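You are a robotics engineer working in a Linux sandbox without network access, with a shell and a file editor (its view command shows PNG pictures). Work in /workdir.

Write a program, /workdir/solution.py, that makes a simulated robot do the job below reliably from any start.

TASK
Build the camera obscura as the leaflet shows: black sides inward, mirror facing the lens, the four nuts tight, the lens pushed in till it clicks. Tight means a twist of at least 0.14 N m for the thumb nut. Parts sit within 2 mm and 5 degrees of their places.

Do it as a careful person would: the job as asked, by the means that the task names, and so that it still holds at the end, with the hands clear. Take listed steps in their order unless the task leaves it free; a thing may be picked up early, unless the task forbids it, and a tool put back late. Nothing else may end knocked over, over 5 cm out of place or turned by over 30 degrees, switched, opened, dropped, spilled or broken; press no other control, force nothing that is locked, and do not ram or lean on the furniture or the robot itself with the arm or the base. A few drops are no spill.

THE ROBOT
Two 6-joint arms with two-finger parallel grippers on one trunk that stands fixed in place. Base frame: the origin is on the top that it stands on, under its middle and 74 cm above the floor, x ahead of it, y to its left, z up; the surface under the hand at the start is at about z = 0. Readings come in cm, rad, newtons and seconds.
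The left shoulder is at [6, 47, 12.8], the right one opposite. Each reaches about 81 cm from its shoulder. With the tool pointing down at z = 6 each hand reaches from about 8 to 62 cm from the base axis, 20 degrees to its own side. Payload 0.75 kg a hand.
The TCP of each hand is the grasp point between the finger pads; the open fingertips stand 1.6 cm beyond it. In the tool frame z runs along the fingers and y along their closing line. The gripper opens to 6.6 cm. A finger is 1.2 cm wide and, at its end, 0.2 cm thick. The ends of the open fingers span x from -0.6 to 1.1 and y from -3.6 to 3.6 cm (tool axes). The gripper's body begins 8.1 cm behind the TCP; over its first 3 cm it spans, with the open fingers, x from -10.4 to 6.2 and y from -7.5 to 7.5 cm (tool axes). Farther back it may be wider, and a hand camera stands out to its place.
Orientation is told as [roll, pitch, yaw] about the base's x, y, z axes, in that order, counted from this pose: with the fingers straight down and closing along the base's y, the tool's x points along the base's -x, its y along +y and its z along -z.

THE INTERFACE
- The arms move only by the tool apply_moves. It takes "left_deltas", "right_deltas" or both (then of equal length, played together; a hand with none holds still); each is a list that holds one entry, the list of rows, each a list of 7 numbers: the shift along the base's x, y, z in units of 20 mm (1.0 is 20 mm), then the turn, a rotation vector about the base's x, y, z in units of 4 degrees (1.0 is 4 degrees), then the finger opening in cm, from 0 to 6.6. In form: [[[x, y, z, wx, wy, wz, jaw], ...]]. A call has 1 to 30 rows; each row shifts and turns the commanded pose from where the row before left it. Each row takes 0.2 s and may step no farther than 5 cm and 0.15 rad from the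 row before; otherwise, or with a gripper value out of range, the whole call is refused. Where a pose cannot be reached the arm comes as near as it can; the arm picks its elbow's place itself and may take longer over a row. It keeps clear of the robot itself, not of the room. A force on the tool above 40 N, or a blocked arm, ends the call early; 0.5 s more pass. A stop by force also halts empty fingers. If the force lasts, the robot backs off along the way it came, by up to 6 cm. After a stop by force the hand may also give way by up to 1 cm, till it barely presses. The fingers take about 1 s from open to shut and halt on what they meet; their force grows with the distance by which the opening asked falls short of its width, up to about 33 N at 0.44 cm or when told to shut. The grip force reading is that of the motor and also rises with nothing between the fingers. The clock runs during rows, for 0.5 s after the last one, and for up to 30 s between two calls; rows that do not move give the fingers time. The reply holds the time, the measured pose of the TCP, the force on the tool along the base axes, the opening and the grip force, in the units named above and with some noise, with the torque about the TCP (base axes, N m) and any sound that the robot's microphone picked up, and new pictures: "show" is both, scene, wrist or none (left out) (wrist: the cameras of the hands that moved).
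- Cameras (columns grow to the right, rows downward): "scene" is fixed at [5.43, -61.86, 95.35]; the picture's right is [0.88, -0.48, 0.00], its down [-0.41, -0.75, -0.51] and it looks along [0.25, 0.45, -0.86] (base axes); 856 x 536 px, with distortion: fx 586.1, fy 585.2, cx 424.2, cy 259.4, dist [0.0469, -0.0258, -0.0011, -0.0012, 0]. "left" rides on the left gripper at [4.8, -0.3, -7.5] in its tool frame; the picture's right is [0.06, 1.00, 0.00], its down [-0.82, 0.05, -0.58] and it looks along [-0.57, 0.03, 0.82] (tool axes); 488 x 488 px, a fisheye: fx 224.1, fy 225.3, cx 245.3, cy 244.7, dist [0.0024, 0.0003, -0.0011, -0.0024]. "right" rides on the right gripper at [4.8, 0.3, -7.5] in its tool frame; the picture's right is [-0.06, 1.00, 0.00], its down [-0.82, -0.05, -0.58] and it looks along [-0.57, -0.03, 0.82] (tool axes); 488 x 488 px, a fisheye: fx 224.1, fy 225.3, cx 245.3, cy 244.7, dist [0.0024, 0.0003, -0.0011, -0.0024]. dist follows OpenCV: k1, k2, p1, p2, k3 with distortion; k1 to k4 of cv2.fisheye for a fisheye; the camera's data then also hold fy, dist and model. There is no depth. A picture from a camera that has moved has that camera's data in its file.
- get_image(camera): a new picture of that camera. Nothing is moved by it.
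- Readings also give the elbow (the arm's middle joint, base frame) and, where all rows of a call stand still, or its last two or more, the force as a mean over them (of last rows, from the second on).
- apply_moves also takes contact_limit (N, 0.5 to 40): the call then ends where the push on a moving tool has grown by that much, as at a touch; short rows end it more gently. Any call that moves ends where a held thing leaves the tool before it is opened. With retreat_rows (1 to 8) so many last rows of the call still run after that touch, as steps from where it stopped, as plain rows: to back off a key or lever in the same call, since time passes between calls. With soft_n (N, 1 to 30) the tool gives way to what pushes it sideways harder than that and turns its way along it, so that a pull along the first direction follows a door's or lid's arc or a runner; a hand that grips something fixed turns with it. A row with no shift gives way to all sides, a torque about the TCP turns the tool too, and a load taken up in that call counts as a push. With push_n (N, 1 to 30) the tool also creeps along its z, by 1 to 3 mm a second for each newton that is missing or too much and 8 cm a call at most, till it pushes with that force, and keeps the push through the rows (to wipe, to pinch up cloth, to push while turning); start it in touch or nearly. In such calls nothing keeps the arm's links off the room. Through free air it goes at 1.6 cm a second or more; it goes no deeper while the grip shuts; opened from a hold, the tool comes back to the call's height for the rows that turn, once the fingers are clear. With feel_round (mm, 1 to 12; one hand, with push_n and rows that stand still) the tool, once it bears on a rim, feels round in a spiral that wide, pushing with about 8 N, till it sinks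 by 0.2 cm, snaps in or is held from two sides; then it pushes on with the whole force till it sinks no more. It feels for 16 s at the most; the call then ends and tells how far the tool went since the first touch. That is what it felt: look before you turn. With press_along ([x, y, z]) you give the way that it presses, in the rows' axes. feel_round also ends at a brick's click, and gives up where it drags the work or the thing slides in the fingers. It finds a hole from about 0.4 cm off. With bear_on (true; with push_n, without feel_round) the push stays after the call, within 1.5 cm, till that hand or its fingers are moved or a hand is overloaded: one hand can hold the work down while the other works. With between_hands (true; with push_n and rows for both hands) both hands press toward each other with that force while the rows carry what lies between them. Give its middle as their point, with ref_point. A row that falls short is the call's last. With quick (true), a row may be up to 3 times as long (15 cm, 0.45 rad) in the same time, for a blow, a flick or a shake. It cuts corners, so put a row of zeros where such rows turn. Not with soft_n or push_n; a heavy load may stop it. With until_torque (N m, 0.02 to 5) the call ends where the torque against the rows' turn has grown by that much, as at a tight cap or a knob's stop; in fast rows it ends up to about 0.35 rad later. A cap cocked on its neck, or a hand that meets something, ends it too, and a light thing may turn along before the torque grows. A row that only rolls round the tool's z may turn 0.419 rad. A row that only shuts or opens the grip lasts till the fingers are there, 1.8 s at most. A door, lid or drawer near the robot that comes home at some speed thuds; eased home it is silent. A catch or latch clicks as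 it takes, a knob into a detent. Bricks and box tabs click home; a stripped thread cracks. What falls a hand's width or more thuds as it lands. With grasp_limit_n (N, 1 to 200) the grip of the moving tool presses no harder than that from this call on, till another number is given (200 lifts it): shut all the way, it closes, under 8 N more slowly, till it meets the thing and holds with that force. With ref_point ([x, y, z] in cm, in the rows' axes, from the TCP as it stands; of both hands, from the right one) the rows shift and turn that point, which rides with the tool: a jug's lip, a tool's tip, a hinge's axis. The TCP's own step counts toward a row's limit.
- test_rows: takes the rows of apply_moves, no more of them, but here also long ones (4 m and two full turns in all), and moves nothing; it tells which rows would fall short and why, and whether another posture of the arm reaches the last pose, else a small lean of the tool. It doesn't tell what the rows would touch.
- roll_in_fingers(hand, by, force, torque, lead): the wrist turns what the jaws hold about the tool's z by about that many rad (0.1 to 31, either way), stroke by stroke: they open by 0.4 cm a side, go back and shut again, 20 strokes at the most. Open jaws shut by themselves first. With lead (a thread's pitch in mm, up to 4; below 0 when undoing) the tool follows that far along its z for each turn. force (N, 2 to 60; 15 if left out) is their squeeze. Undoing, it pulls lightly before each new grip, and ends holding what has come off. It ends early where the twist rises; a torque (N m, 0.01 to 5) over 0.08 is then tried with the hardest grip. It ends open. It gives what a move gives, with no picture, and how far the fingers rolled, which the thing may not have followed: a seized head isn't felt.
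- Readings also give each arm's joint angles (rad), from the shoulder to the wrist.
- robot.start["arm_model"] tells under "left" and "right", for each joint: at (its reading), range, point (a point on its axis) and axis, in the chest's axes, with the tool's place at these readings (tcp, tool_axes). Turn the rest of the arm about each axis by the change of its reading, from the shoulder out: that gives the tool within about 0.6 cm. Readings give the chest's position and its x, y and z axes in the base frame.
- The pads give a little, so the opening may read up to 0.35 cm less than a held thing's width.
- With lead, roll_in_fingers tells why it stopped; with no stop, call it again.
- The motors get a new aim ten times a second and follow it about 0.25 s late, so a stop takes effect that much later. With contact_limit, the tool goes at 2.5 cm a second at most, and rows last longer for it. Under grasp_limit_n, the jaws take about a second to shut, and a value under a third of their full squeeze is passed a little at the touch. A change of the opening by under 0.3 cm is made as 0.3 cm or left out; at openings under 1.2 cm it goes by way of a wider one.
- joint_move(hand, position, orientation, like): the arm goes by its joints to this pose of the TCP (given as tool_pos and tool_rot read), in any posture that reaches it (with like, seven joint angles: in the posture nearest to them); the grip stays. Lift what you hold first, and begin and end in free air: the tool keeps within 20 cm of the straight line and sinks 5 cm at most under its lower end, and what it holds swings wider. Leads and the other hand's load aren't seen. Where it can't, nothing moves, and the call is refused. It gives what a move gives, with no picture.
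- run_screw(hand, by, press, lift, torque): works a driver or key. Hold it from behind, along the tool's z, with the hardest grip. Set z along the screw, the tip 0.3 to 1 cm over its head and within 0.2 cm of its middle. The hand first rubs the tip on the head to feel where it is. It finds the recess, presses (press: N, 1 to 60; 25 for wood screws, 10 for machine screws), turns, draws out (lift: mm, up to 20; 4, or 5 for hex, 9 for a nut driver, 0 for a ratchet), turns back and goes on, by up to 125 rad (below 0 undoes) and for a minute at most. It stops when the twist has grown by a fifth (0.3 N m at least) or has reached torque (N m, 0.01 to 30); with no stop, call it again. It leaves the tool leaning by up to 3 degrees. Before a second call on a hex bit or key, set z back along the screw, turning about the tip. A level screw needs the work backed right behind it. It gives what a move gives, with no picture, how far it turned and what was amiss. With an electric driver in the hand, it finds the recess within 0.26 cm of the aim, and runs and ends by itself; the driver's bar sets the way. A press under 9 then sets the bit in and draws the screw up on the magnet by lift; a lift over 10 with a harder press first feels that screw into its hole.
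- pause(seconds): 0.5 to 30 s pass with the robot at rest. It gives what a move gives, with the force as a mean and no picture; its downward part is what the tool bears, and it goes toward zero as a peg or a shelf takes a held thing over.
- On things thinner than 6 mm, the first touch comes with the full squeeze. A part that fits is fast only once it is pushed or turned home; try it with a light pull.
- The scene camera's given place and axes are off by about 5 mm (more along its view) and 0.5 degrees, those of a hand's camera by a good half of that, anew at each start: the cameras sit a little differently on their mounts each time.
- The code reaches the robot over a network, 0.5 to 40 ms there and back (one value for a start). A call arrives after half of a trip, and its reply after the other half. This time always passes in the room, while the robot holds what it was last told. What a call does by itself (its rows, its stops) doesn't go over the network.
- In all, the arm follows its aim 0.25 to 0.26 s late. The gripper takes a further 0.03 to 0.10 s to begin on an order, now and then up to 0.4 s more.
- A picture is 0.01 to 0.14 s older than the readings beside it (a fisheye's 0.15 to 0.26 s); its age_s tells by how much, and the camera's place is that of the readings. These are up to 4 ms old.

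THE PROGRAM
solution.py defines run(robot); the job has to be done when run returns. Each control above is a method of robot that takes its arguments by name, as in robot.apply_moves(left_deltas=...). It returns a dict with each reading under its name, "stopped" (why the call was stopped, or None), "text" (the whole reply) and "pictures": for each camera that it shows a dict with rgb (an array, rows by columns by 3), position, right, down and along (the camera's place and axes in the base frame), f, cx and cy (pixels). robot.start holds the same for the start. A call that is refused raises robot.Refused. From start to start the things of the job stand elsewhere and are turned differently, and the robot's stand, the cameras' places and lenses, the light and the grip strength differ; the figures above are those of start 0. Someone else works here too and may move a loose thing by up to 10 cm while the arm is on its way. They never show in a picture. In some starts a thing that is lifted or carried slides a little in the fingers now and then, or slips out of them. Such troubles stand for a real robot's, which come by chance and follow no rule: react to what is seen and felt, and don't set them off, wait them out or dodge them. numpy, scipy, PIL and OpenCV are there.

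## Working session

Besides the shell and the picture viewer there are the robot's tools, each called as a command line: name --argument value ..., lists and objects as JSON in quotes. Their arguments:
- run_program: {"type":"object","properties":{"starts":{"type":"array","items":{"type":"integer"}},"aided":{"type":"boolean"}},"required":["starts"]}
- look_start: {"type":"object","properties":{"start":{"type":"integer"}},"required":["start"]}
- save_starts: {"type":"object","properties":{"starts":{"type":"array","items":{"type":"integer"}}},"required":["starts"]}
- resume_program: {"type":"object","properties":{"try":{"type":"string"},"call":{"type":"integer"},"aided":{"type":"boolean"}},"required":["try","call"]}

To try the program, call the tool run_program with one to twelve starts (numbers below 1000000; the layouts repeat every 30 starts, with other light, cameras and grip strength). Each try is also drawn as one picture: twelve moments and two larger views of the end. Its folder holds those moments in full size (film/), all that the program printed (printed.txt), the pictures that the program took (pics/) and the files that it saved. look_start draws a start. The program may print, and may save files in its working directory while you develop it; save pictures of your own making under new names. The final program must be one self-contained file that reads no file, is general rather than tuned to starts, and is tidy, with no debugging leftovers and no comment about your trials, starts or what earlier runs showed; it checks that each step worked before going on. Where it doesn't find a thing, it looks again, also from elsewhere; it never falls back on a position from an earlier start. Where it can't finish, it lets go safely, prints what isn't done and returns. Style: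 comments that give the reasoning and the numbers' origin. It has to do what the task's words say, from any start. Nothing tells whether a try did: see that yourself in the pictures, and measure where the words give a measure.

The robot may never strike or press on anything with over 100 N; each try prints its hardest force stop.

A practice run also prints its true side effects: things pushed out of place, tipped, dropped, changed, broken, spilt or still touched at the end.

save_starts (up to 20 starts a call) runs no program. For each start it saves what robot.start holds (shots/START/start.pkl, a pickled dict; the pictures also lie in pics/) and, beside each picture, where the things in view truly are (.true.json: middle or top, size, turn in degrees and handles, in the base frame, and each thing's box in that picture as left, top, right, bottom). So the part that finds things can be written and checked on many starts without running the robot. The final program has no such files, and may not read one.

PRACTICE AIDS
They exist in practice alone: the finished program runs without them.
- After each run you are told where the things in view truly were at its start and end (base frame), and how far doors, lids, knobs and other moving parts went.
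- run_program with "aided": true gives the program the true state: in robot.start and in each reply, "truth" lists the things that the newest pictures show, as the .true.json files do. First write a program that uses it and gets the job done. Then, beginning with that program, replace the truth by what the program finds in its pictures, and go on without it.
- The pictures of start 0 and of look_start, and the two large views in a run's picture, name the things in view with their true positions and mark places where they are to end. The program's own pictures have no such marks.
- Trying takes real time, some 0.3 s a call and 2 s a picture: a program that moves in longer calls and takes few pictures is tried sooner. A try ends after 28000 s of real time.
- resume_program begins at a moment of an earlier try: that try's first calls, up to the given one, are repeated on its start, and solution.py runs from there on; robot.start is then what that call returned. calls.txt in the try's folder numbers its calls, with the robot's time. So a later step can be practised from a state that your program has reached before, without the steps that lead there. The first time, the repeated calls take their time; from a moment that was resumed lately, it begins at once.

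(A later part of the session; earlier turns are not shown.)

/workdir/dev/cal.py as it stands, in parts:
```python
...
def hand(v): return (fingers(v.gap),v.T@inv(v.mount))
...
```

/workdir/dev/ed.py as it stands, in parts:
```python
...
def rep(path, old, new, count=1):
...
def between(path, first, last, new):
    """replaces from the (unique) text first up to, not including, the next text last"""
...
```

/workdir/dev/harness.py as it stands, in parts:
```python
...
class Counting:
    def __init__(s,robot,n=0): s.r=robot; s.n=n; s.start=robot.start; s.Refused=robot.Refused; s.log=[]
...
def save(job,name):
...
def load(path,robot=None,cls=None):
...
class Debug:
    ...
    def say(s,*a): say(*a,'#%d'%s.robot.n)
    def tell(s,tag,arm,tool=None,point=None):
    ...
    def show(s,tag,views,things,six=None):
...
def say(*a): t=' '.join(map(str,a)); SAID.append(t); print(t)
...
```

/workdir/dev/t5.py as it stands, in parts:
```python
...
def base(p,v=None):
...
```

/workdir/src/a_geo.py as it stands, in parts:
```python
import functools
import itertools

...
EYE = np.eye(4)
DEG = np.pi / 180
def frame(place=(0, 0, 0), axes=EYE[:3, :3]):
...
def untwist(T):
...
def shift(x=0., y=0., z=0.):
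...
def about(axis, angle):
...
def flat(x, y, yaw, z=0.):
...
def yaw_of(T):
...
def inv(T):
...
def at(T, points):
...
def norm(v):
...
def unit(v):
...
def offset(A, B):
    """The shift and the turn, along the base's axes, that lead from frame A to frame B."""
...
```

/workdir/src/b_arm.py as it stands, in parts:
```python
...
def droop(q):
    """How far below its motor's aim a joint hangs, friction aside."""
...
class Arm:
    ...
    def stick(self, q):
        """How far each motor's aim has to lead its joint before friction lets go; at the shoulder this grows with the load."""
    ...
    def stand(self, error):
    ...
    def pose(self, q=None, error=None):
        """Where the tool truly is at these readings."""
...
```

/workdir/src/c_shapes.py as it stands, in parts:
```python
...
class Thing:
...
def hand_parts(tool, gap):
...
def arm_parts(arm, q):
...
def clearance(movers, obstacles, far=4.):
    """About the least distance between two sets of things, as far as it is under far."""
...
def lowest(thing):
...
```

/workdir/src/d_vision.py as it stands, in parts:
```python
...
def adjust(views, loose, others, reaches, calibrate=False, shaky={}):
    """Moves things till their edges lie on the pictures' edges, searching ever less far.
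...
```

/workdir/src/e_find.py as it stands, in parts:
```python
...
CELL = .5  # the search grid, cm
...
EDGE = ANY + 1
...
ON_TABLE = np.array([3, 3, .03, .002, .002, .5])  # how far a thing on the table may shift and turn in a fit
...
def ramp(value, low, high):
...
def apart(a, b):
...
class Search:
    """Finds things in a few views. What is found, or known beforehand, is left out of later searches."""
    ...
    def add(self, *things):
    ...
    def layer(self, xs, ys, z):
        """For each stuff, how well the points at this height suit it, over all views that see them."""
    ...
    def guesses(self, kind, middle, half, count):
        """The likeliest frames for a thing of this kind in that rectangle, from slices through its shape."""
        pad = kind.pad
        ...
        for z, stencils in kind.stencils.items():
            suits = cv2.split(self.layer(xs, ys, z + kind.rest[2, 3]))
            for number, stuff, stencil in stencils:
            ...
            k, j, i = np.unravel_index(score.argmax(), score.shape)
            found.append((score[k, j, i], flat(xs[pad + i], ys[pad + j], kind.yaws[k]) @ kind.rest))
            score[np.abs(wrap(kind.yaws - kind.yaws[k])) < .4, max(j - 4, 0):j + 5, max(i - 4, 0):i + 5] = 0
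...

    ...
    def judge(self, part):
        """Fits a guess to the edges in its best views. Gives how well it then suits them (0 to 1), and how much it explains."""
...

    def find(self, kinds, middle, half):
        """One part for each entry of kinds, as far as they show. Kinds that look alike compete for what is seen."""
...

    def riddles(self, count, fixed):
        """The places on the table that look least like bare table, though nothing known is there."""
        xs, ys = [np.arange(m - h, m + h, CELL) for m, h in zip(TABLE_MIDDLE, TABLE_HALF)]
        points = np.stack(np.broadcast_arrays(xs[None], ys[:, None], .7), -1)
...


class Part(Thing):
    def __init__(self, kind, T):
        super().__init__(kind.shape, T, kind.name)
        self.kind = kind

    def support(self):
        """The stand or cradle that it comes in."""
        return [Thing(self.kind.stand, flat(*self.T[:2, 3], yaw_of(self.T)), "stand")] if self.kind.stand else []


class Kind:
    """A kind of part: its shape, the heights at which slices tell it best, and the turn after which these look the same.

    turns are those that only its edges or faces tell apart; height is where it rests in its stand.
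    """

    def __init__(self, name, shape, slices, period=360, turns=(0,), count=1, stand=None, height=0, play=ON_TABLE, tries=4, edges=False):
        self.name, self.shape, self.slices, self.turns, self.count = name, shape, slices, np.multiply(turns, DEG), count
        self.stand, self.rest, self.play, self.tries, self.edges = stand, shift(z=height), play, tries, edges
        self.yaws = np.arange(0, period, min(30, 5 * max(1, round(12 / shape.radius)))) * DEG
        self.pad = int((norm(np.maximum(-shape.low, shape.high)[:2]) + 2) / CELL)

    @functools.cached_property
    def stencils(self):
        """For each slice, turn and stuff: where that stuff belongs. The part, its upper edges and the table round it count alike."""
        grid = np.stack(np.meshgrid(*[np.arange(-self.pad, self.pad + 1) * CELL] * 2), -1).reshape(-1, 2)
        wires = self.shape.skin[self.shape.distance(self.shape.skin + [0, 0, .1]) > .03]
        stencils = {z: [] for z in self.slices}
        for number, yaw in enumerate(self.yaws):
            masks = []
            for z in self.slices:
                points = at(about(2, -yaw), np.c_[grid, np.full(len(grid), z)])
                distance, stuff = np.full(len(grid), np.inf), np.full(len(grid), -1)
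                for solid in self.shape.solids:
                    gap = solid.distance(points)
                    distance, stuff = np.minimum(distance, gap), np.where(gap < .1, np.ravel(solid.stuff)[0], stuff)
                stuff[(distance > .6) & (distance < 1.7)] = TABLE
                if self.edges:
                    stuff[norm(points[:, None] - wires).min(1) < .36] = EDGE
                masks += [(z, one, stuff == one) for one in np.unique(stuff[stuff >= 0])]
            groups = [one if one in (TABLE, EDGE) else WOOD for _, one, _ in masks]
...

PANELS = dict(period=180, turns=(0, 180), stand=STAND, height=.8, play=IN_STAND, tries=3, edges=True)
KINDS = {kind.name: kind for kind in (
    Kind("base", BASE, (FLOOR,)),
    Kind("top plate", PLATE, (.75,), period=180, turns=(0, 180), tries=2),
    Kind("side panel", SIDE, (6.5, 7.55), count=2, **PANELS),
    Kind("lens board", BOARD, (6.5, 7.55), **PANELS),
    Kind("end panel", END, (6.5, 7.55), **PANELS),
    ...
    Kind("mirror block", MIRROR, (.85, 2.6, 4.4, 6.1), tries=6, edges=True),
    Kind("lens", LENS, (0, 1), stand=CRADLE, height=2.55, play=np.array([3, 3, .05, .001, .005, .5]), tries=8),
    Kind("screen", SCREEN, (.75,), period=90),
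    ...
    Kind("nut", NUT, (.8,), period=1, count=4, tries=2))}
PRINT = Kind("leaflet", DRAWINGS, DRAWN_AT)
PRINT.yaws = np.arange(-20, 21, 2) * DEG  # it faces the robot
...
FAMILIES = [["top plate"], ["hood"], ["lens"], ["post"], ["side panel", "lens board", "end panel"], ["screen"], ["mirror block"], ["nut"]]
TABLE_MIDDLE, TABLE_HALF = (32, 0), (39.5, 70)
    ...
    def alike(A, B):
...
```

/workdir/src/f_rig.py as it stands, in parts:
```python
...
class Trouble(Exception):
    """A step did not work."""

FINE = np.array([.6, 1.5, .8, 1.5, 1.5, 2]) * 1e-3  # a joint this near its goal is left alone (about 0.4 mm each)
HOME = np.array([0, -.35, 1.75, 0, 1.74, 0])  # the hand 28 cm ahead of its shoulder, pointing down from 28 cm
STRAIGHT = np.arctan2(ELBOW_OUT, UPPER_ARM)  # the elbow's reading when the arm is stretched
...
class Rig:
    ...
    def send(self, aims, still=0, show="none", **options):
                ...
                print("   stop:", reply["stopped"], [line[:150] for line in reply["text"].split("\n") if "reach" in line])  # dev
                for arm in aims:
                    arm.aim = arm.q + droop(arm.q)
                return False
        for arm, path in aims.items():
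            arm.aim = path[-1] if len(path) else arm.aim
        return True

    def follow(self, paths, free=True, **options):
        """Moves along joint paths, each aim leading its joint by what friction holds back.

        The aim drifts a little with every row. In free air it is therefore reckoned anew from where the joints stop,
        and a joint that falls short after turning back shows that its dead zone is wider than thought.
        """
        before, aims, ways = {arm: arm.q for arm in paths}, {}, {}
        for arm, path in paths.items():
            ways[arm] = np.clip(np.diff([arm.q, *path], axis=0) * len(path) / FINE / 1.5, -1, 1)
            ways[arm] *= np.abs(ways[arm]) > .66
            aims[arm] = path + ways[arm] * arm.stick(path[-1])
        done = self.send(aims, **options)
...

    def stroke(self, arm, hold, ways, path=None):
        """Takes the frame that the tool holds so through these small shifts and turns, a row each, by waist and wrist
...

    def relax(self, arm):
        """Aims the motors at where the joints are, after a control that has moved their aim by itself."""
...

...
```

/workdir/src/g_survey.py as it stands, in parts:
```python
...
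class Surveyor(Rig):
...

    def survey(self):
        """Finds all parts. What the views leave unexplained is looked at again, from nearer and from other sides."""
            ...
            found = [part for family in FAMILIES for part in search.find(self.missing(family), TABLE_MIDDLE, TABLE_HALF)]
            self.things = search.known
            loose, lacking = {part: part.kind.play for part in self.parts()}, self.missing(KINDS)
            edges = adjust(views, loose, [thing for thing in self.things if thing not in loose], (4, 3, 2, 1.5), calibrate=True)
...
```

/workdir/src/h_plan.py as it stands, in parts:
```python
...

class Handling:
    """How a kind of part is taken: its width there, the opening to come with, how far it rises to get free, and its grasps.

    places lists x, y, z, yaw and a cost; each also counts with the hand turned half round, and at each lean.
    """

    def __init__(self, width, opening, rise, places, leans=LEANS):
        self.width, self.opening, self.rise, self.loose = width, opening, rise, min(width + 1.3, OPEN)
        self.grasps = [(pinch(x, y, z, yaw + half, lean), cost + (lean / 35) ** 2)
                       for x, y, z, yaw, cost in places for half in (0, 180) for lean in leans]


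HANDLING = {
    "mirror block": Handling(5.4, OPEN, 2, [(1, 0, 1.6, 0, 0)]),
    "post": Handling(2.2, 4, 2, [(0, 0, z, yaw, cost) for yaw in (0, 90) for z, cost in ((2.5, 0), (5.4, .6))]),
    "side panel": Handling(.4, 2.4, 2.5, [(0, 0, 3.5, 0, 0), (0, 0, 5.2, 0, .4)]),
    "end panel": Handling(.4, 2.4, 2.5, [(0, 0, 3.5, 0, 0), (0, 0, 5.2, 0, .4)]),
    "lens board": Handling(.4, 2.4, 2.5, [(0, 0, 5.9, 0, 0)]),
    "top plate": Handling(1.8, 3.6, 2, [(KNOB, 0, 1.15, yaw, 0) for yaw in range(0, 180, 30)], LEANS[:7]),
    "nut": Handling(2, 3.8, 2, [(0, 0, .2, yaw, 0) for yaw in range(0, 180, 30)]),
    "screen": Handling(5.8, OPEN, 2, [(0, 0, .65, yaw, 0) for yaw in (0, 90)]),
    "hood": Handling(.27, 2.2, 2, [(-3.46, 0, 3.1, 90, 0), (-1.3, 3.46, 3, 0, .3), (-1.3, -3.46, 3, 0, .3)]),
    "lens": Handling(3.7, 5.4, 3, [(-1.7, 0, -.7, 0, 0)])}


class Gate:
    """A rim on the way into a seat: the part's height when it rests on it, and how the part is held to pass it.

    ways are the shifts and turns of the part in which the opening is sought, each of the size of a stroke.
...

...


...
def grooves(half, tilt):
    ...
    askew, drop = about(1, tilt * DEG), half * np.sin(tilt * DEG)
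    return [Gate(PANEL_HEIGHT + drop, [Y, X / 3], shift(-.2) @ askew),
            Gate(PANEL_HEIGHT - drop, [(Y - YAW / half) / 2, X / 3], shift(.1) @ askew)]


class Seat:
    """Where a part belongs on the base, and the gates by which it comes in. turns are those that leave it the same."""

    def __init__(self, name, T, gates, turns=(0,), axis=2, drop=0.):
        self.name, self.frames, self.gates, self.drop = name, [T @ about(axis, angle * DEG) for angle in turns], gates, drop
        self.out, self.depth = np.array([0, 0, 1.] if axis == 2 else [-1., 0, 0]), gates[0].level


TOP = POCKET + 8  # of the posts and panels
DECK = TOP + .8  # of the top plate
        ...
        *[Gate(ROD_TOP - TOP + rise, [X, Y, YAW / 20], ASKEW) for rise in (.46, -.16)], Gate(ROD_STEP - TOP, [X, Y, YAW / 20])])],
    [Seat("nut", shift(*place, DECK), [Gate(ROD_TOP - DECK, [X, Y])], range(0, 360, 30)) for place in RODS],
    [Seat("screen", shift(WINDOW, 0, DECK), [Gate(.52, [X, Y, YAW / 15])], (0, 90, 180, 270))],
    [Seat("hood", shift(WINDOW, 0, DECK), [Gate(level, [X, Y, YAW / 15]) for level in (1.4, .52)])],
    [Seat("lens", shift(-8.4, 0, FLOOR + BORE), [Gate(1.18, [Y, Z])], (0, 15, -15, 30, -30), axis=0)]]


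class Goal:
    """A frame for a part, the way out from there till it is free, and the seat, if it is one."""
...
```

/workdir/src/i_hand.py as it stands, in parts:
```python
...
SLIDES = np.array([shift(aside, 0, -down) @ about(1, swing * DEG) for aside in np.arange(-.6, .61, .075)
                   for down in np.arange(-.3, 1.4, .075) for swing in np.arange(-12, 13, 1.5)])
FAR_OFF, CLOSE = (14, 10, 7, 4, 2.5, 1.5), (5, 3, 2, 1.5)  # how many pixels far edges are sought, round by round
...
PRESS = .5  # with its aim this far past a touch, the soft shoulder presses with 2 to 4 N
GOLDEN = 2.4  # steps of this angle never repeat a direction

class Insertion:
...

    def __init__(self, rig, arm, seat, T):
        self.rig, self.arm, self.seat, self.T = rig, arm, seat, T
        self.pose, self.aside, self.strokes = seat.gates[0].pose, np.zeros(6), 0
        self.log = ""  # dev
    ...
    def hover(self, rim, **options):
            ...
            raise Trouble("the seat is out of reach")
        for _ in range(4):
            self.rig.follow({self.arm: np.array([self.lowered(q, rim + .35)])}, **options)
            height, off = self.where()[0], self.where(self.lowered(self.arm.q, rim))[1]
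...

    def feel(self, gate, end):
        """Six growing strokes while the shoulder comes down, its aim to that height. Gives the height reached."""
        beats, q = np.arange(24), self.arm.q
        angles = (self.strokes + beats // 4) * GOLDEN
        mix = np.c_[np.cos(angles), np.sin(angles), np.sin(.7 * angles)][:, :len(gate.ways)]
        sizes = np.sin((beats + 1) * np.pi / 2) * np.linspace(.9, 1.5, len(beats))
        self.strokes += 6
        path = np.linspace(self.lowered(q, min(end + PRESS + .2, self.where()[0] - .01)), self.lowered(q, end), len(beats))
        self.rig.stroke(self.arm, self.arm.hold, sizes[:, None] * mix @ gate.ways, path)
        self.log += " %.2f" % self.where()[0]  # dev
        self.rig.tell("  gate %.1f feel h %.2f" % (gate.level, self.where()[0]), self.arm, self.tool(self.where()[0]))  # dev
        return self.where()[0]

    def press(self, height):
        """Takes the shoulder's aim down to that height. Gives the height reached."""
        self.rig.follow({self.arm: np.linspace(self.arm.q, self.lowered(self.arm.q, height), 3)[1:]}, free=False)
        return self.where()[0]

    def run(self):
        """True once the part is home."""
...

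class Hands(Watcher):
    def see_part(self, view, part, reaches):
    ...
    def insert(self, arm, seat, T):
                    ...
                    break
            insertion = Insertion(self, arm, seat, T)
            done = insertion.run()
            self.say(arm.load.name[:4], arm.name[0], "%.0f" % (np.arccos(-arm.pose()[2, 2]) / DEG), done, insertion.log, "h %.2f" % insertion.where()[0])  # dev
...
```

View /workdir/a.png

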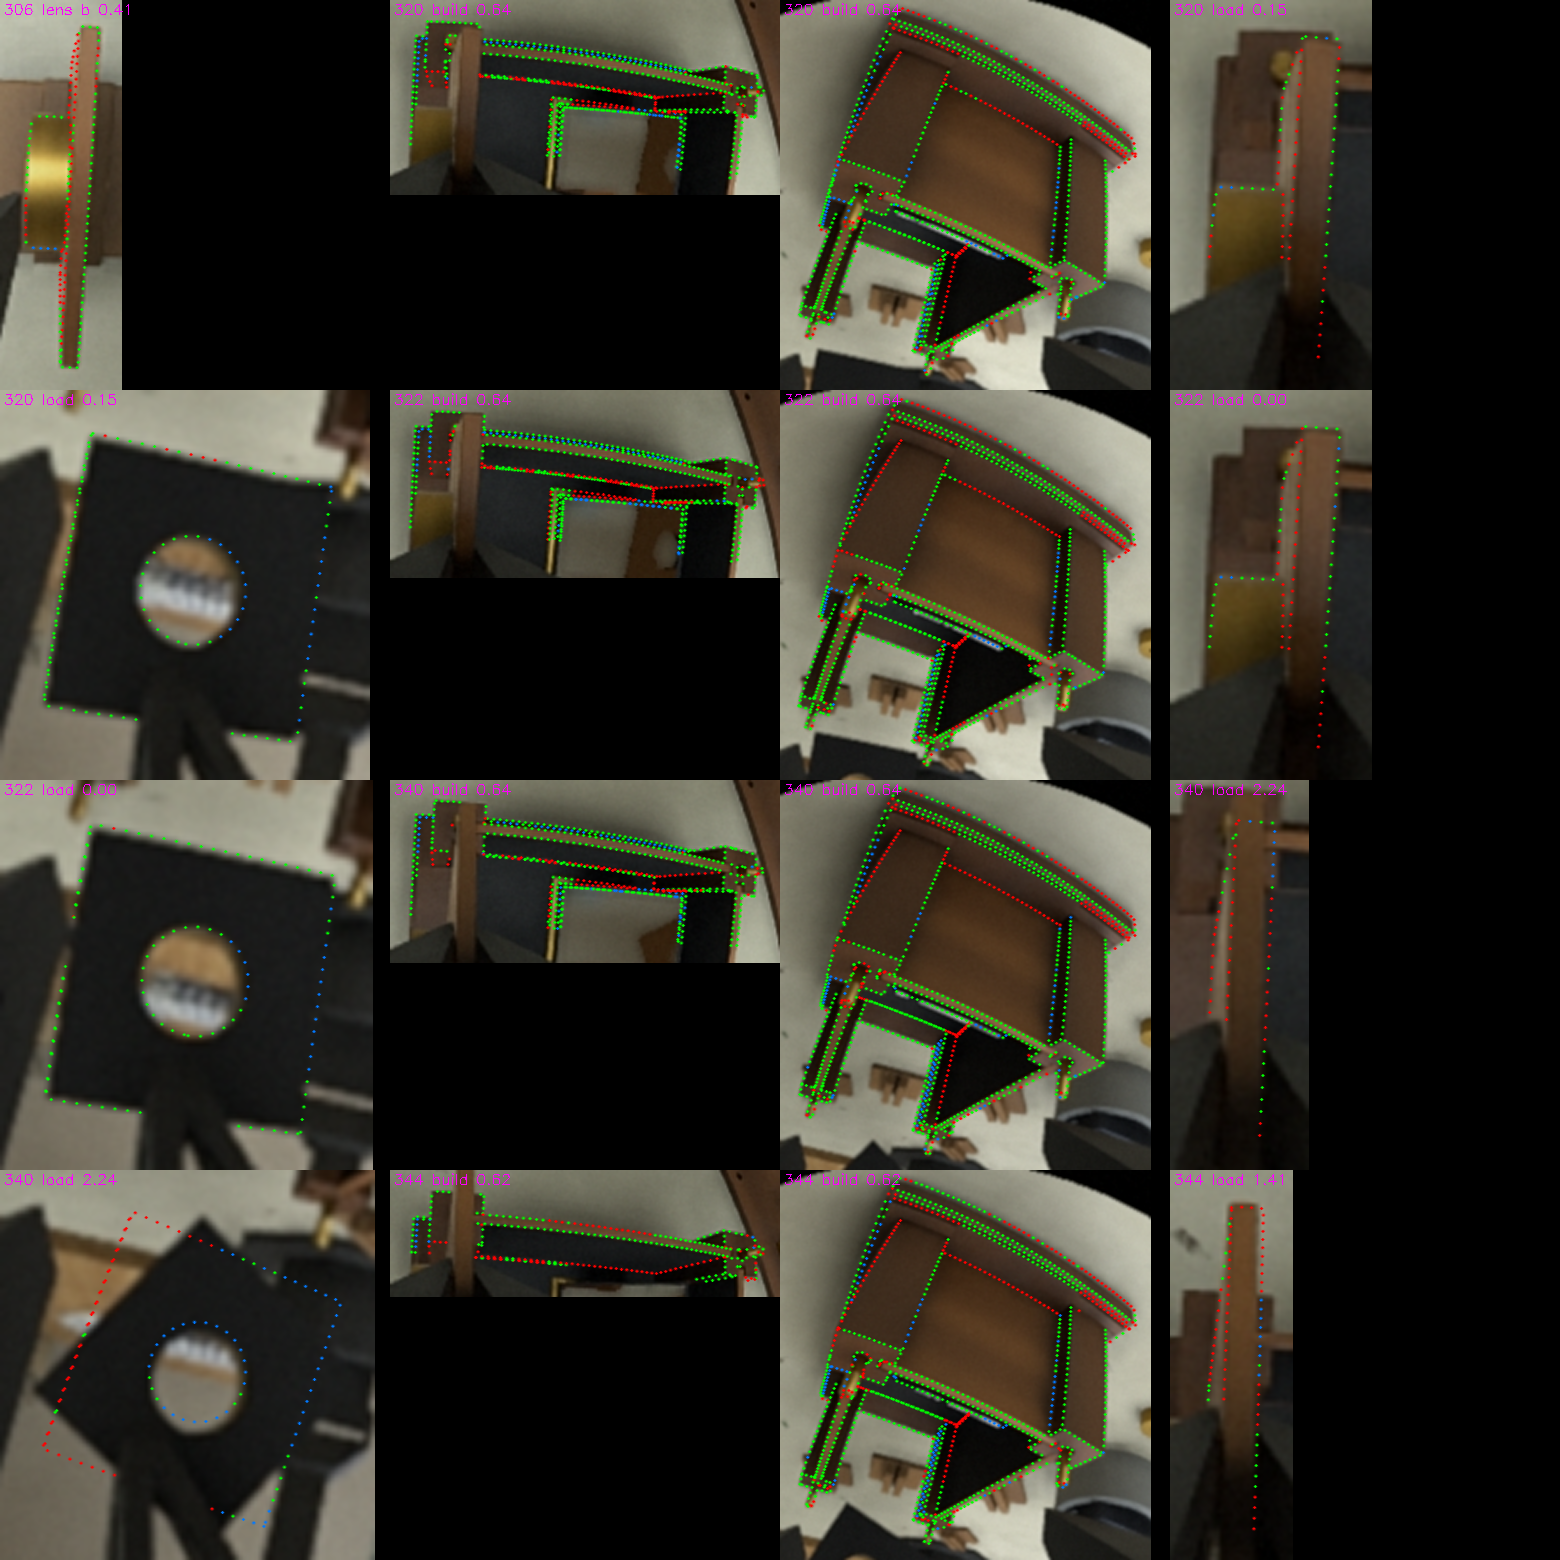

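```bash
cd /workdir; cp -r src backup/src_2200; python - <<'E'
import sys; sys.path.insert(0,'dev')
from ed import *
between('src/i_hand.py','    def feel(self, gate, end):','    def press(self','''    def feel(self, gate, end):
        """Six growing strokes while the shoulder comes down, its aim to that height. Gives the height reached."""
        beats, q, (height, off) = np.arange(24), self.arm.q, self.where()
        angles = (self.strokes + beats // 4) * GOLDEN
        mix = np.c_[np.cos(angles), np.sin(angles), np.sin(.7 * angles)][:, :len(gate.ways)]
        sizes = np.sin((beats + 1) * np.pi / 2) * np.linspace(.9, 1.5, len(beats))
        self.strokes += 6
        # Under the push a leaning hand gives way and creeps where its fingers point; the strokes' middle draws back as much.
        fingers = inv(self.arm.hold)[:3, 2]
        back = np.r_[CREEP * fingers[2] * fingers[:2], np.zeros(4)] * ramp(beats, 6, 23)[:, None]
        middle = back - np.clip(off, -.3, .3) * [1, 1, 0, 0, 0, 0]
        path = np.linspace(self.lowered(q, min(end + PRESS + .2, height - .01)), self.lowered(q, end), len(beats))
        self.rig.stroke(self.arm, self.arm.hold, middle + sizes[:, None] * mix @ gate.ways, path)
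        self.log += " %.2f" % self.where()[0]  # dev
        self.rig.tell("  gate %.1f feel h %.2f" % (gate.level, self.where()[0]), self.arm, self.tool(self.where()[0]))  # dev
        return self.where()[0]

''')
between('src/i_hand.py','    def run(self):','class Hands(','''    def astray(self):
        return norm(self.where()[1][:3] + self.aside[:3]) > .55

    def enter(self):
        """True once the part has passed all gates, as felt and then seen."""
        rims, misses, height = {gate: gate.level for gate in self.seat.gates}, 0, np.inf
        while open_gates := [gate for gate in rims if height > rims[gate] - .3]:
            gate, rim = open_gates[0], rims[open_gates[0]]
            self.pose = gate.pose
            if misses or height > rim + .8:
                self.hover(rim, free=gate is self.seat.gates[0])
            height = self.feel(gate, rim - PRESS)
            if rim - .3 < height < rim - .08 and not self.astray():  # the rim may be lower than thought
                height = self.feel(gate, height - PRESS)
            misses = 0 if height < rim - .3 else misses + 1
            if misses == 3 or height > gate.level + .35 or self.astray() and not misses:
                return False
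            if misses:
                rims[gate] = max(height, gate.level - .15)
                self.aside = .3 * np.array([np.cos(self.strokes), np.sin(self.strokes)]) @ gate.ways[:2]
        self.rig.see_load(self.rig.see_build(self.arm, CLOSE)[0])
        self.log += " seen %.2f" % self.where()[0]  # dev
        return self.where()[0] < self.seat.gates[-1].level - .15 and not self.astray()

    def run(self):
        """True once the part is home, or so near that it can drop there."""
        if not self.enter():
            return False
        self.pose, drop = EYE, self.seat.drop
        return self.slide(drop + .3) and self.press(drop - PRESS * (.5 if drop else 1.5)) < drop + 1


''')
rep('src/i_hand.py','GOLDEN = 2.4','CREEP = .5  # cm, times the sine and cosine of the lean\nGOLDEN = 2.4')
rep('src/i_hand.py','np.arange(-.3, 1.4, .075)','np.arange(-.6, 1.3, .075)')
rep('src/i_hand.py','''            insertion = Insertion(self, arm, seat, T)
''','''            insertion = Insertion(self, arm, seat, T, attempt)
''')
rep('src/i_hand.py','''        for _ in range(4):
            self.see_load(self.see_build(arm, FAR_OFF)[0])''','''        for attempt in range(6):
            self.see_load(self.see_build(arm, FAR_OFF)[0])''')
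rep('src/i_hand.py','''    def __init__(self, rig, arm, seat, T):''','''    def __init__(self, rig, arm, seat, T, attempt):''')
rep('src/i_hand.py','''seat.gates[0].pose, np.zeros(6), 0''','''seat.gates[0].pose, np.zeros(6), 20 * attempt''')
rep('src/h_plan.py','[Y, X / 3], shift(-.2) @ askew)','[Y, X / 3], shift(-.12) @ askew)')
rep('src/h_plan.py','X / 3], shift(.1) @ askew)','X / 3], shift(.15) @ askew)')
E
cat > solution.py <<'E'
import os; os.environ['OPENBLAS_NUM_THREADS']='1'
import sys; sys.path.insert(0,'/workdir/dev')
from harness import *
from i_hand import *
class J(Hands,Debug): pass
@quiet
def run(robot):
    job=load('/workdir/runs/050_start24/step3.pkl',robot,J)
    job.send({job.left:[]},1,'scene'); say([x['centre'][2] for x in job.reply['truth'] if 'post' in x['name'] or 'panel' in x['name']])
    for n,step in list(enumerate(STEPS))[4:6]:
        seats=list(step)
        while seats:
            goals=job.goals(seats)
            part=min([p for p in job.parts(seats[0].name) if p not in job.built],key=lambda p:job.plan(p,p.T,goals)[0])
            arm,goal=job.take(part,goals); seat=goal.seat
            T=min(seat.frames,key=lambda F:norm(offset(job.base.T@F,goal.T)[3:]))
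            job.insert(arm,seat,T)
            job.let_go(arm,seat,T)
            part.T=job.base.T@T; job.built.append(part); seats.remove(seat)
        save(job,'step%d'%n)
E
cd src && python -c "import i_hand"; cd ..; cp solution.py dev/stub_main.py
```

```text
(no output)
```

resume_program --try "050_start24" --call 302 --aided true

```text
start 24: the program ran to its end; ended at 741 s after 48 calls; force stops 2, the hardest at 47 N; side effects: obscura top is still touched; picture: runs/051_start24/film.png
truly, at the start (base frame, cm): camera base middle [17.8, -8.7, 5.5], turned -102.0 degrees; mirror block middle [27.6, -45.2, 3.1], turned -94.0 degrees; grooved post middle [26.8, 5.2, 4.0], turned 148.0 degrees; grooved post middle [36.1, -16.0, 4.0], turned 80.0 degrees; grooved post middle [13.9, 19.2, 4.0], turned -11.0 degrees; grooved post middle [35.9, 9.7, 4.0], turned -45.0 degrees; side panel middle [7.9, 9.7, 4.6], turned -60.0 degrees; side panel middle [18.5, 13.3, 4.6], turned -90.0 degrees; end panel middle [26.6, 17.8, 4.6], turned -88.0 degrees; lens board middle [6.7, 29.8, 4.6], turned -56.0 degrees; top plate middle [21.8, -31.9, 1.4], turned -165.0 degrees; frosted screen middle [-4.3, -29.0, 0.7], turned -68.0 degrees; viewing hood middle [22.8, -59.9, 2.8], turned -81.0 degrees; thumb nut middle [37.3, -22.9, 0.6], turned 71.0 degrees; thumb nut middle [-1.7, -21.6, 0.6], turned 85.0 degrees; thumb nut middle [30.9, -19.6, 0.6], turned -100.0 degrees
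truly, at the end (base frame, cm): camera base middle [17.8, -8.8, 5.5], turned -106.0 degrees; mirror block middle [17.3, -10.7, 4.9], turned -106.0 degrees; grooved post middle [24.0, -3.1, 5.4], turned 162.0 degrees; grooved post middle [19.9, -17.0, 5.4], turned 73.0 degrees; grooved post middle [11.7, -14.6, 5.4], turned -17.0 degrees; grooved post middle [15.7, -0.7, 5.4], turned -107.0 degrees; side panel middle [26.5, -14.1, 1.7], turned 88.0 degrees; side panel middle [13.2, -7.8, 11.4], turned -104.0 degrees; end panel middle [23.3, -14.8, 5.9], turned 7.0 degrees; lens board middle [19.9, -1.4, 5.6], turned 164.0 degrees; top plate middle [18.0, -8.3, 16.0], turned -108.0 degrees; frosted screen middle [-4.3, -29.0, 0.7], turned -68.0 degrees; viewing hood middle [22.8, -59.9, 2.8], turned -81.0 degrees; thumb nut middle [37.3, -22.9, 0.6], turned 71.0 degrees; thumb nut middle [-1.7, -21.6, 0.6], turned 85.0 degrees; thumb nut middle [30.9, -19.6, 0.6], turned -100.0 degrees
Traceback (most recent call last):
  File "/workdir/dev/harness.py", line 71, in run
    try: f(robot)
         ~^^^^^^^
  File "solution.py", line 17, in run
    job.insert(arm,seat,T)
    ~~~~~~~~~~^^^^^^^^^^^^
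  File "/workdir/src/i_hand.py", line 250, in insert
    self.look_on(arm, arm.angles(tool(0)))
    ~~~~~~~~~~~~^^^^^^^^^^^^^^^^^^^^^^^^^^
  File "/workdir/src/i_hand.py", line 65, in look_on
    raise Trouble("the work cannot be seen from the side")
f_rig.Trouble: the work cannot be seen from the side

[5.4, 5.4, 5.4, 5.4, 1.7, 11.5, 12.0]
lens l 12 True  7.19 6.61 seen 6.73 h -0.05 #332
  r 0 [ 1  0 -2] [ 1 -3  0] true 0.0 tilt 90
```

```bash
cd /workdir
python - <<'E'
import sys; sys.path.insert(0,'dev')
from ed import *
# ---- kinds with resting poses
between('src/e_find.py','class Part(Thing):','PANELS = dict','''class Part(Thing):
    def __init__(self, kind, T):
        super().__init__(kind.shape, T, kind.name)
        self.become(kind, T)

    def become(self, kind, T):
        """It now lies at T, in the pose of that kind."""
        self.kind, self.T, self.pivot = kind, T, frame(axes=kind.rest[:3, :3].T)

    def support(self):
        """The stand or cradle that it comes in."""
        return [Thing(self.kind.stand, flat(*self.T[:2, 3], yaw_of(self.T)), "stand")] if self.kind.stand else []


class Kind:
    """A kind of part in one pose: its shape, the heights at which slices tell it best, and the turn after which these look the same.

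    turns are those that only its edges or faces tell apart; height is where it rests in its stand.
    """

    def __init__(self, name, shape, slices, period=360, turns=(0,), count=1, stand=None, height=0, play=ON_TABLE, tries=4,
                 edges=False, tipped=None):
        self.name, self.shape, self.slices, self.turns, self.count = name, shape, slices, np.multiply(turns, DEG), count
        self.stand, self.rest, self.play, self.tries, self.edges = stand, shift(z=height), play, tries, edges
        if tipped is not None:
            self.rest = shift(*-at(tipped, shape.middle)[:2], -lowest(Thing(shape, tipped))) @ tipped
        self.yaws = np.arange(0, period, min(30, 5 * max(1, round(12 / shape.radius)))) * DEG
        self.pad = int((norm(at(self.rest, shape.skin)[:, :2]).max() + 2.2) / CELL)

    @functools.cached_property
    def stencils(self):
        """For each slice, turn and stuff: where that stuff belongs. The part, its upper edges and the table round it count alike."""
        grid = np.stack(np.meshgrid(*[np.arange(-self.pad, self.pad + 1) * CELL] * 2), -1).reshape(-1, 2)
        wires = self.shape.skin[self.shape.distance(self.shape.skin + .1 * self.rest[2, :3]) > .03]
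        stencils = {z: [] for z in self.slices}
        for number, yaw in enumerate(self.yaws):
            masks = []
            for z in self.slices:
                points = at(inv(about(2, yaw) @ self.rest), np.c_[grid, np.full(len(grid), z)])
                distance, stuff = np.full(len(grid), np.inf), np.full(len(grid), -1)
                for solid in self.shape.solids:
                    gap = solid.distance(points)
                    distance, stuff = np.minimum(distance, gap), np.where(gap < .1, np.ravel(solid.stuff)[0], stuff)
                stuff[(distance > .6) & (distance < 1.7)] = TABLE
                if self.edges:
                    stuff[norm(points[:, None] - wires).min(1) < .36] = EDGE
                masks += [(z, one, stuff == one) for one in np.unique(stuff[stuff >= 0])]
            groups = [one if one in (TABLE, EDGE) else WOOD for _, one, _ in masks]
            for (z, one, mask), group in zip(masks, groups):
                total = len(set(groups)) * sum(other.sum() for (_, _, other), its in zip(masks, groups) if its == group)
                stencils[z].append((number, one, (mask / total).reshape(2 * self.pad + 1, -1).astype(np.float32)))
        return stencils


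''')
rep('src/e_find.py','self.layer(xs, ys, z + kind.rest[2, 3])','self.layer(xs, ys, z)')
rep('src/e_find.py','(6.5, 7.55)','(7.3, 8.35)',3)
rep('src/e_find.py','LENS, (0, 1), stand','LENS, (2.55, 3.55), stand')
rep('src/e_find.py','PRINT = Kind(','''QUARTER = np.pi / 2
# The other poses in which a part can lie on the table, once it has fallen or been put down.
TIPPED = {name: [] for name in KINDS} | {
    "post": [Kind("post", POST, (2.1,), 180, (0, 180), tipped=about(1, QUARTER) @ about(2, roll)) for roll in (0, 2 * QUARTER)],
    "mirror block": [Kind("mirror block", MIRROR, slices, edges=True, tipped=tipped) for slices, tipped in (
        ((2.7, 5.3), about(0, QUARTER)), ((2.7, 5.3), about(0, -QUARTER)), ((.85, 2.6, 4.4), about(1, QUARTER)),
        ((.85, 2.2, 3.6), about(1, -135.5 * DEG)))],
    "nut": [Kind("nut", NUT, (1, 1.6), 180, tipped=about(0, QUARTER))],
    "lens": [Kind("lens", LENS, (2, 4.6), 1, tipped=about(1, QUARTER)), Kind("lens", LENS, (2, 3.4), 1, tipped=about(1, -QUARTER)),
             Kind("lens", LENS, (1.9, 2.9), tries=8, tipped=about(1, 2 * DEG))]}
PRINT = Kind(''')
between('src/e_find.py','    def find(self, kinds','    def riddles(','''    def find(self, kinds, middle, half, tipped=False):
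        """One part for each entry of kinds, as far as they show. Kinds that look alike compete for what is seen."""
        judged, found, wanted = [], [], [kind.name for kind in kinds]
        poses = [pose for kind in dict.fromkeys(kinds) for pose in [kind] + TIPPED[kind.name] * tipped]
        for kind in poses:
            for score, T in self.guesses(kind, middle, half, kind.tries * wanted.count(kind.name) + 2):
                parts = [Part(kind, T @ about(2, turned) @ kind.rest) for turned in kind.turns if score > .45]
                judged += [(*self.judge(part), part) for part in parts]
                for part in parts: part.score = score  # dev
        for mark, _, part in sorted(judged, key=lambda entry: -entry[0] * (entry[1] if len(poses) > 1 else 1)):
            whole = [part, *part.support()]
            if mark > .55 and part.name in wanted and all(apart(thing, other) for thing in whole for other in self.known):
                found.append(part)
                wanted.remove(part.name)
                self.add(*whole)
        self.judged = judged  # dev
        return found

''')
rep('src/e_find.py','kind.yaws[k]) @ kind.rest))','kind.yaws[k])))')
rep('src/e_find.py','The likeliest frames for a thing','The likeliest places and turns for a thing')
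rep('src/e_find.py','''    def riddles(self, count, fixed):
        """The places on the table that look least like bare table, though nothing known is there."""
        xs, ys = [np.arange(m - h, m + h, CELL) for m, h in zip(TABLE_MIDDLE, TABLE_HALF)]''','''    def riddles(self, count, fixed):
        """The places on the table that look least like bare table, though nothing known is there."""
        xs, ys = [np.arange(m - h + 2, m + h - 2, CELL) for m, h in zip(TABLE_MIDDLE, TABLE_HALF)]''')
between('src/g_survey.py','    def survey(self):',None,'''    def seek(self, views, calibrate=False):
        """Finds the parts that are missing. What the views leave unexplained is looked at again, from nearer and from other sides."""
        lacking, looks, self.floor = None, 0, ROD_TOP
        while lacking != []:
            search = Search(views, self.things)
            tipped = not calibrate or lacking is not None
            found = [part for family in FAMILIES for part in search.find(self.missing(family), TABLE_MIDDLE, TABLE_HALF, tipped)]
            self.things, lacking = search.known, self.missing(KINDS, search.known)
            if calibrate:
                loose = {part: part.kind.play for part in self.parts()}
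                adjust(views, loose, [thing for thing in self.things if thing not in loose], (4, 3, 2, 1.5), calibrate=True)
            print("seek", looks, len(views), "missing", [kind.name[:6] for kind in lacking])  # dev
            if lacking and not found:  # otherwise the better calibration may be enough
                if looks == 3:
                    raise Trouble("not found: " + ", ".join(kind.name for kind in lacking))
                looks += 1
                for point in search.riddles(min(len(lacking), 3) + looks, self.fixed):
                    views = views + self.look_round(point, 24, np.array([-90, 10]) + 40 * looks)
        self.floor = 0

    def look_round(self, point, distance, rolls):
        """Views of that point from the nearer hand."""
        arm = self.left if point[1] > 0 else self.right
        self.park(self.other(arm))
        return [view for roll in rolls for view in self.look_at(arm, point, distance, roll * DEG)]
''')
rep('src/g_survey.py','self.things, lacking = search.known, self.missing(KINDS, search.known)','self.things = search.known\n            lacking = self.missing(KINDS)')
# ---- rig: dropped loads
rep('src/f_rig.py','FINE = np.array','''class Lost(Trouble):
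    """A part is not where it was thought to be."""

    def __init__(self, part):
        super().__init__("the " + part.name + " is lost")
        self.part = part


FINE = np.array''')
rep('src/f_rig.py','''                for arm in aims:
                    arm.aim = arm.q + droop(arm.q)
                return False
        for arm, path in aims.items():
            arm.aim = path[-1] if len(path) else arm.aim
        return True
''','''                for arm in aims:
                    arm.aim = arm.q + droop(arm.q)
                if "left the tool" in reply["text"]:  # the fingers need time to show whether they are empty
                    self.call("pause", seconds=1.5)
                    self.check_grips()
                return False
        for arm, path in aims.items():
            arm.aim = path[-1] if len(path) else arm.aim
        self.check_grips()
        return True

    def check_grips(self):
        for arm in self.arms:
            if arm.load and arm.gap < .4 * arm.width:
                part, arm.load = arm.load, None
                part.T = arm.pose() @ arm.hold
                raise Lost(part)
''')
between('src/f_rig.py','    def stroke(self','    def relax(','''    def stroke(self, arm, hold, ways, path=None, joints=(0, 3, 4, 5), weight=(1, 1, .3, 3, 3, 10)):
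        """Takes the frame that the tool holds so through these small shifts and turns, a row each, by waist and wrist
        alone. Shoulder and elbow are too sticky for it; they may follow a path of their own."""
        joints, here = list(joints), inv(arm.pose() @ hold)
        levers = np.array([untwist(here @ arm.pose(arm.q + step) @ hold) for step in 1e-5 * np.eye(6)[joints]]) / 1e-5
        aims = np.tile(arm.q, (len(ways), 1)) if path is None else path.copy()
        aims[:, joints] += ways * weight @ np.linalg.pinv(levers * weight)
        return self.send({arm: aims + np.sign(np.diff([arm.q, *aims], axis=0).round(5)) * arm.stick(arm.q)}, 1)

''')
# ---- planner
between('src/h_plan.py','class Handling:','class Gate:','''class Handling:
    """How a kind of part is taken: its width there, the opening to come with, how far it rises to get free, and its grasps.

    places lists x, y, z, yaw and a cost; each also counts with the hand turned half round, and at each lean.
    twins are the turns about one of its axes that leave the part the same.
    """

    def __init__(self, width, opening, rise, places, twins=360, axis=2):
        self.width, self.opening, self.rise, self.loose = width, opening, rise, min(width + 1.3, OPEN)
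        self.twins = [about(axis, angle * DEG) for angle in range(0, 360, twins)]
        self.grasps = [(pinch(x, y, z, yaw + half, lean), cost) for x, y, z, yaw, cost in places
                       for half in ((0,) if twins <= 180 and axis == 2 else (0, 180)) for lean in LEANS]


HANDLING = {
    "mirror block": Handling(5.4, OPEN, 2, [(1, 0, 1.6, 0, 0), (0, 0, .15, 90, 9)]),  # by its foot only to turn it over
    "post": Handling(2.2, 4, 2, [(0, 0, z, yaw, cost) for yaw in (0, 90) for z, cost in ((2.5, 0), (5.4, .6))]),
    "side panel": Handling(.4, 2.4, 2.5, [(0, 0, 3.5, 0, 0), (0, 0, 5.2, 0, .4)]),
    "end panel": Handling(.4, 2.4, 2.5, [(0, 0, 3.5, 0, 0), (0, 0, 5.2, 0, .4)]),
    "lens board": Handling(.4, 2.4, 2.5, [(0, 0, 5.9, 0, 0)]),
    "top plate": Handling(1.8, 3.6, 2, [(KNOB, 0, 1.15, yaw, 0) for yaw in range(0, 180, 30)]),
    "nut": Handling(2, 3.8, 2, [(0, 0, .2, 0, 0)], 30),
    "screen": Handling(5.8, OPEN, 2, [(0, 0, .65, 0, 0)], 90),
    "hood": Handling(.27, 2.2, 2, [(-3.46, 0, 3.1, 90, 0), (-1.3, 3.46, 3, 0, .3), (-1.3, -3.46, 3, 0, .3)]),
    "lens": Handling(3.7, 5.4, 3, [(-1.7, 0, -.7, 0, 0)], 15, axis=0)}


''')
between('src/h_plan.py','class Seat:','TOP = POCKET','''class Seat:
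    """Where a part belongs on the base, the gates by which it comes in, and how far it is left to drop at the end."""

    def __init__(self, name, T, gates, out=(0, 0, 1), drop=0.):
        self.name, self.frames, self.gates, self.drop = name, [T @ twin for twin in HANDLING[name].twins], gates, drop
        self.out, self.depth = np.array(out, float), gates[0].level


''')
rep('src/h_plan.py',', range(0, 360, 30)) for place in RODS]',') for place in RODS]')
rep('src/h_plan.py',', (0, 90, 180, 270))]',')]')
rep('src/h_plan.py','(0, 15, -15, 30, -30), axis=0)','out=(-1, 0, 0))')
between('src/h_plan.py','class Goal:',None,'''RELAY = 2.5  # what it costs to put a part down on the way; an easy carry costs 0, a poor one about 5


class Goal:
    """A frame for a part, and the way out from there till it is free: in a seat, or in some pose on the table."""

    def __init__(self, T, away, seat=None, kind=None):
        self.T, self.away, self.seat, self.kind = T, np.array(away, float), seat, kind


Carry = collections.namedtuple("Carry", "cost arm grasp start goal", defaults=[np.inf] + [None] * 4)


def awkwardness(bend, lean, seat):
    """Of an elbow bent so little, and of fingers at this angle to the way in. A seat needs a steadier arm than the table."""
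    if seat is None:
        return (np.maximum(0, 50 * DEG - bend) / (15 * DEG)) ** 2 + (lean / (55 * DEG)) ** 2 + np.where(lean > 65 * DEG, np.inf, 0)
    # A nut is run down by rolling the hand, so the fingers have to stand along its axis.
    slant = np.where(lean > (.05 if seat.name == "nut" else 80 * DEG), np.inf, (lean / (30 * DEG)) ** 2)
    return (np.maximum(0, 56 * DEG - bend) / (12 * DEG)) ** 2 + slant


def rough_costs(arm, frames, tool, away, seat=None):
    """About how awkward it is to have the tool so in each of these frames, judged by the wrist's distance alone."""
    wrists = frames[:, :3, :3] @ (at(tool, (0, 0, -HAND)) + away) + frames[:, :3, 3] - arm.shoulder
    upper = np.hypot(ELBOW_OUT, UPPER_ARM)
    bend = np.arccos(np.clip((np.square(wrists).sum(1) - upper ** 2 - FOREARM ** 2) / (2 * upper * FOREARM), -1, 1))
    way = seat.out @ tool[:3, 2] if seat else frames[:, 2, :3] @ tool[:3, 2]
    return awkwardness(bend, np.arccos(np.clip(-way, -1, 1)), seat) + np.where((bend < 24 * DEG) | (bend > 135 * DEG), np.inf, 0)


class Planner(Surveyor):
    def goals(self, seats):
        return [Goal(self.base.T @ T, self.base.T[:3, :3] @ seat.out * (seat.depth + 1), seat) for seat in seats for T in seat.frames]

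    def starts(self, part, T):
        """The frames in which the part can be taken from T. From the base it has to rise clear of the rods."""
        handling = HANDLING[part.name]
        on_base = (np.abs(at(inv(self.base.T), T[:3, 3])[:2]) < BASE.high[:2]).all()
        rise = max(handling.rise, on_base * (ROD_TOP + 1 - lowest(Thing(part.shape, T))))
        return [Goal(T @ twin, (0, 0, rise)) for twin in handling.twins]

    def stretch(self, arm, grasp, goal):
        """How awkward it is to have the part at that goal, and to move it away."""
        tool = goal.T @ grasp
        lean = np.arccos(np.clip(-tool[:3, 2] @ unit(goal.away), -1, 1))
        if awkwardness(np.pi, lean, goal.seat) == np.inf:
            return np.inf
        near, far = arm.angles(tool), arm.angles(shift(*goal.away) @ tool)
        if max(strain(near), strain(far)) == np.inf or abs(near[5] - far[5]) > 1:
            return np.inf
        twisted = (max(0, abs(near[3]) - .9) / .5) ** 2 + (abs(near[5]) > 2.8)
        return float(awkwardness(min(near[2], far[2]) - STRAIGHT, lean, goal.seat)) + twisted

    def tightness(self, arm, tool, gap, part, T):
        """What it costs to have the hand there, by how near it comes to things. The part lies at T."""
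        fingers, palm = hand_parts(tool, gap)
        upper, fore = arm_parts(arm, arm.angles(tool))
        others = [thing for thing in self.things if thing is not part] + self.fixed
        loose = [thing for thing in others if thing not in self.built and thing.name != "stand"]
        room = min(clearance([palm, fore], others + [Thing(part.shape, T)], min(2, lowest(palm))), clearance([palm], [upper], 2),
                   clearance([fingers], loose, 2) + .3, 6 * clearance([fingers], others, .4), 12 * lowest(fingers))
        return (2 - room) ** 2 if room > .6 else np.inf

    def ranked(self, arm, grasp, goals):
        return sorted(((self.stretch(arm, grasp, goal), goal) for goal in goals), key=lambda pair: pair[0])

    def easiest(self, part, arm, grasp, ranked, gap):
        """The cost of the best of these ranked goals, now with the room for the hand, and that goal."""
        best = np.inf, None
        for cost, goal in ranked:
            if cost >= best[0] - .2:
                break
            best = min(best, (cost + self.tightness(arm, goal.T @ grasp, gap, part, goal.T), goal), key=lambda pair: pair[0])
        return best

    def plan(self, part, T, goals):
        """The easiest way to carry the part from T to one of the goals."""
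        handling, starts, choices, best = HANDLING[part.name], self.starts(part, T), [], Carry()
        for arm, (grasp, cost) in itertools.product(self.arms, handling.grasps):
            firsts = self.ranked(arm, grasp, starts)
            if firsts[0][0] < np.inf:
                lasts = self.ranked(arm, grasp, goals)
                choices.append((cost + firsts[0][0] + lasts[0][0], cost, arm, grasp, firsts, lasts))
        for least, cost, arm, grasp, firsts, lasts in sorted(choices, key=lambda choice: choice[0]):
            if least >= best.cost - .2:
                break
            taking, start = self.easiest(part, arm, grasp, firsts, handling.opening)
            placing, goal = self.easiest(part, arm, grasp, lasts, handling.loose) if start else (np.inf, None)
            if cost + taking + placing < best.cost:
                best = Carry(cost + taking + placing, arm, grasp, start, goal)
        return best

    def holds(self, part, goals, gap):
        """Each arm and grasp that can have the part at one of these goals, with its cost and that goal."""
        found = [(arm, grasp, extra, *self.easiest(part, arm, grasp, self.ranked(arm, grasp, goals), gap))
                 for arm in self.arms for grasp, extra in HANDLING[part.name].grasps]
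        return [(arm, grasp, extra + cost) for arm, grasp, extra, cost, goal in found if goal]

    def relay(self, part, goals):
        """The easiest first carry to a free spot from which the part gets to a goal, with the cost of both carries."""
        handling, best = HANDLING[part.name], Carry()
        places = np.stack(np.meshgrid(np.arange(-2., 46, 2), np.arange(-44., 45, 2), 1.), -1).reshape(-1, 3)
        room = np.min([thing.shape.distance(at(inv(thing.T), places + [0, 0, z])) for thing in self.things + self.fixed
                       if thing is not part for z in (0, 4)], 0)
        firsts, lasts = self.holds(part, self.starts(part, part.T), handling.opening), self.holds(part, goals, handling.loose)
        for kind in [kind for kind in (KINDS[part.name], *TIPPED[part.name][:1]) if not kind.stand and firsts and lasts]:
            spare = room - norm(at(kind.rest, part.shape.skin)[:, :2]).max()
            spots = np.array([flat(x, y, yaw) @ kind.rest for x, y, _ in places[spare > 2.5] for yaw in np.arange(12) * np.pi / 6])
            costs = np.repeat((np.maximum(0, 8 - spare[spare > 2.5]) / 4) ** 2, 12)
            for holds, twins in ((firsts, [EYE]), (lasts, handling.twins[::2])):
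                costs = costs + np.min([cost + rough_costs(arm, spots, twin @ grasp, 0) for arm, grasp, cost in holds for twin in twins], 0)
            for _ in range(6):
                if len(costs) and costs.min() < best.cost - RELAY:
                    spot = spots[costs.argmin()]
                    costs[norm(spots[:, :2, 3] - spot[:2, 3]) < 3] = np.inf
                    first = self.plan(part, part.T, [Goal(spot, (0, 0, handling.rise), kind=kind)])
                    total = first.cost + RELAY + (self.plan(part, spot, goals).cost if first.arm else 0)
                    best = first._replace(cost=total) if total < best.cost else best
        return best

    def next_carry(self, seats):
        """The part to take next for one of these seats, and how."""
        goals = self.goals(seats)
        carries = {part: self.plan(part, part.T, goals) for part in self.parts(seats[0].name) if part not in self.built}
        part = min(carries, key=lambda part: carries[part].cost)
        for other in carries if carries[part].cost > RELAY + 1.5 else ():
            carries[other] = min(carries[other], self.relay(other, goals), key=lambda carry: carry.cost)
        part = min(carries, key=lambda part: carries[part].cost)
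        if carries[part].arm is None:
            raise Trouble("there is no way to bring the " + part.name + " to its seat")
        return part, carries[part]
''')
rep('src/a_geo.py','import functools\n','import collections\nimport functools\n')
E
cd src && python -c "import h_plan"
```

```text
(no output)
```

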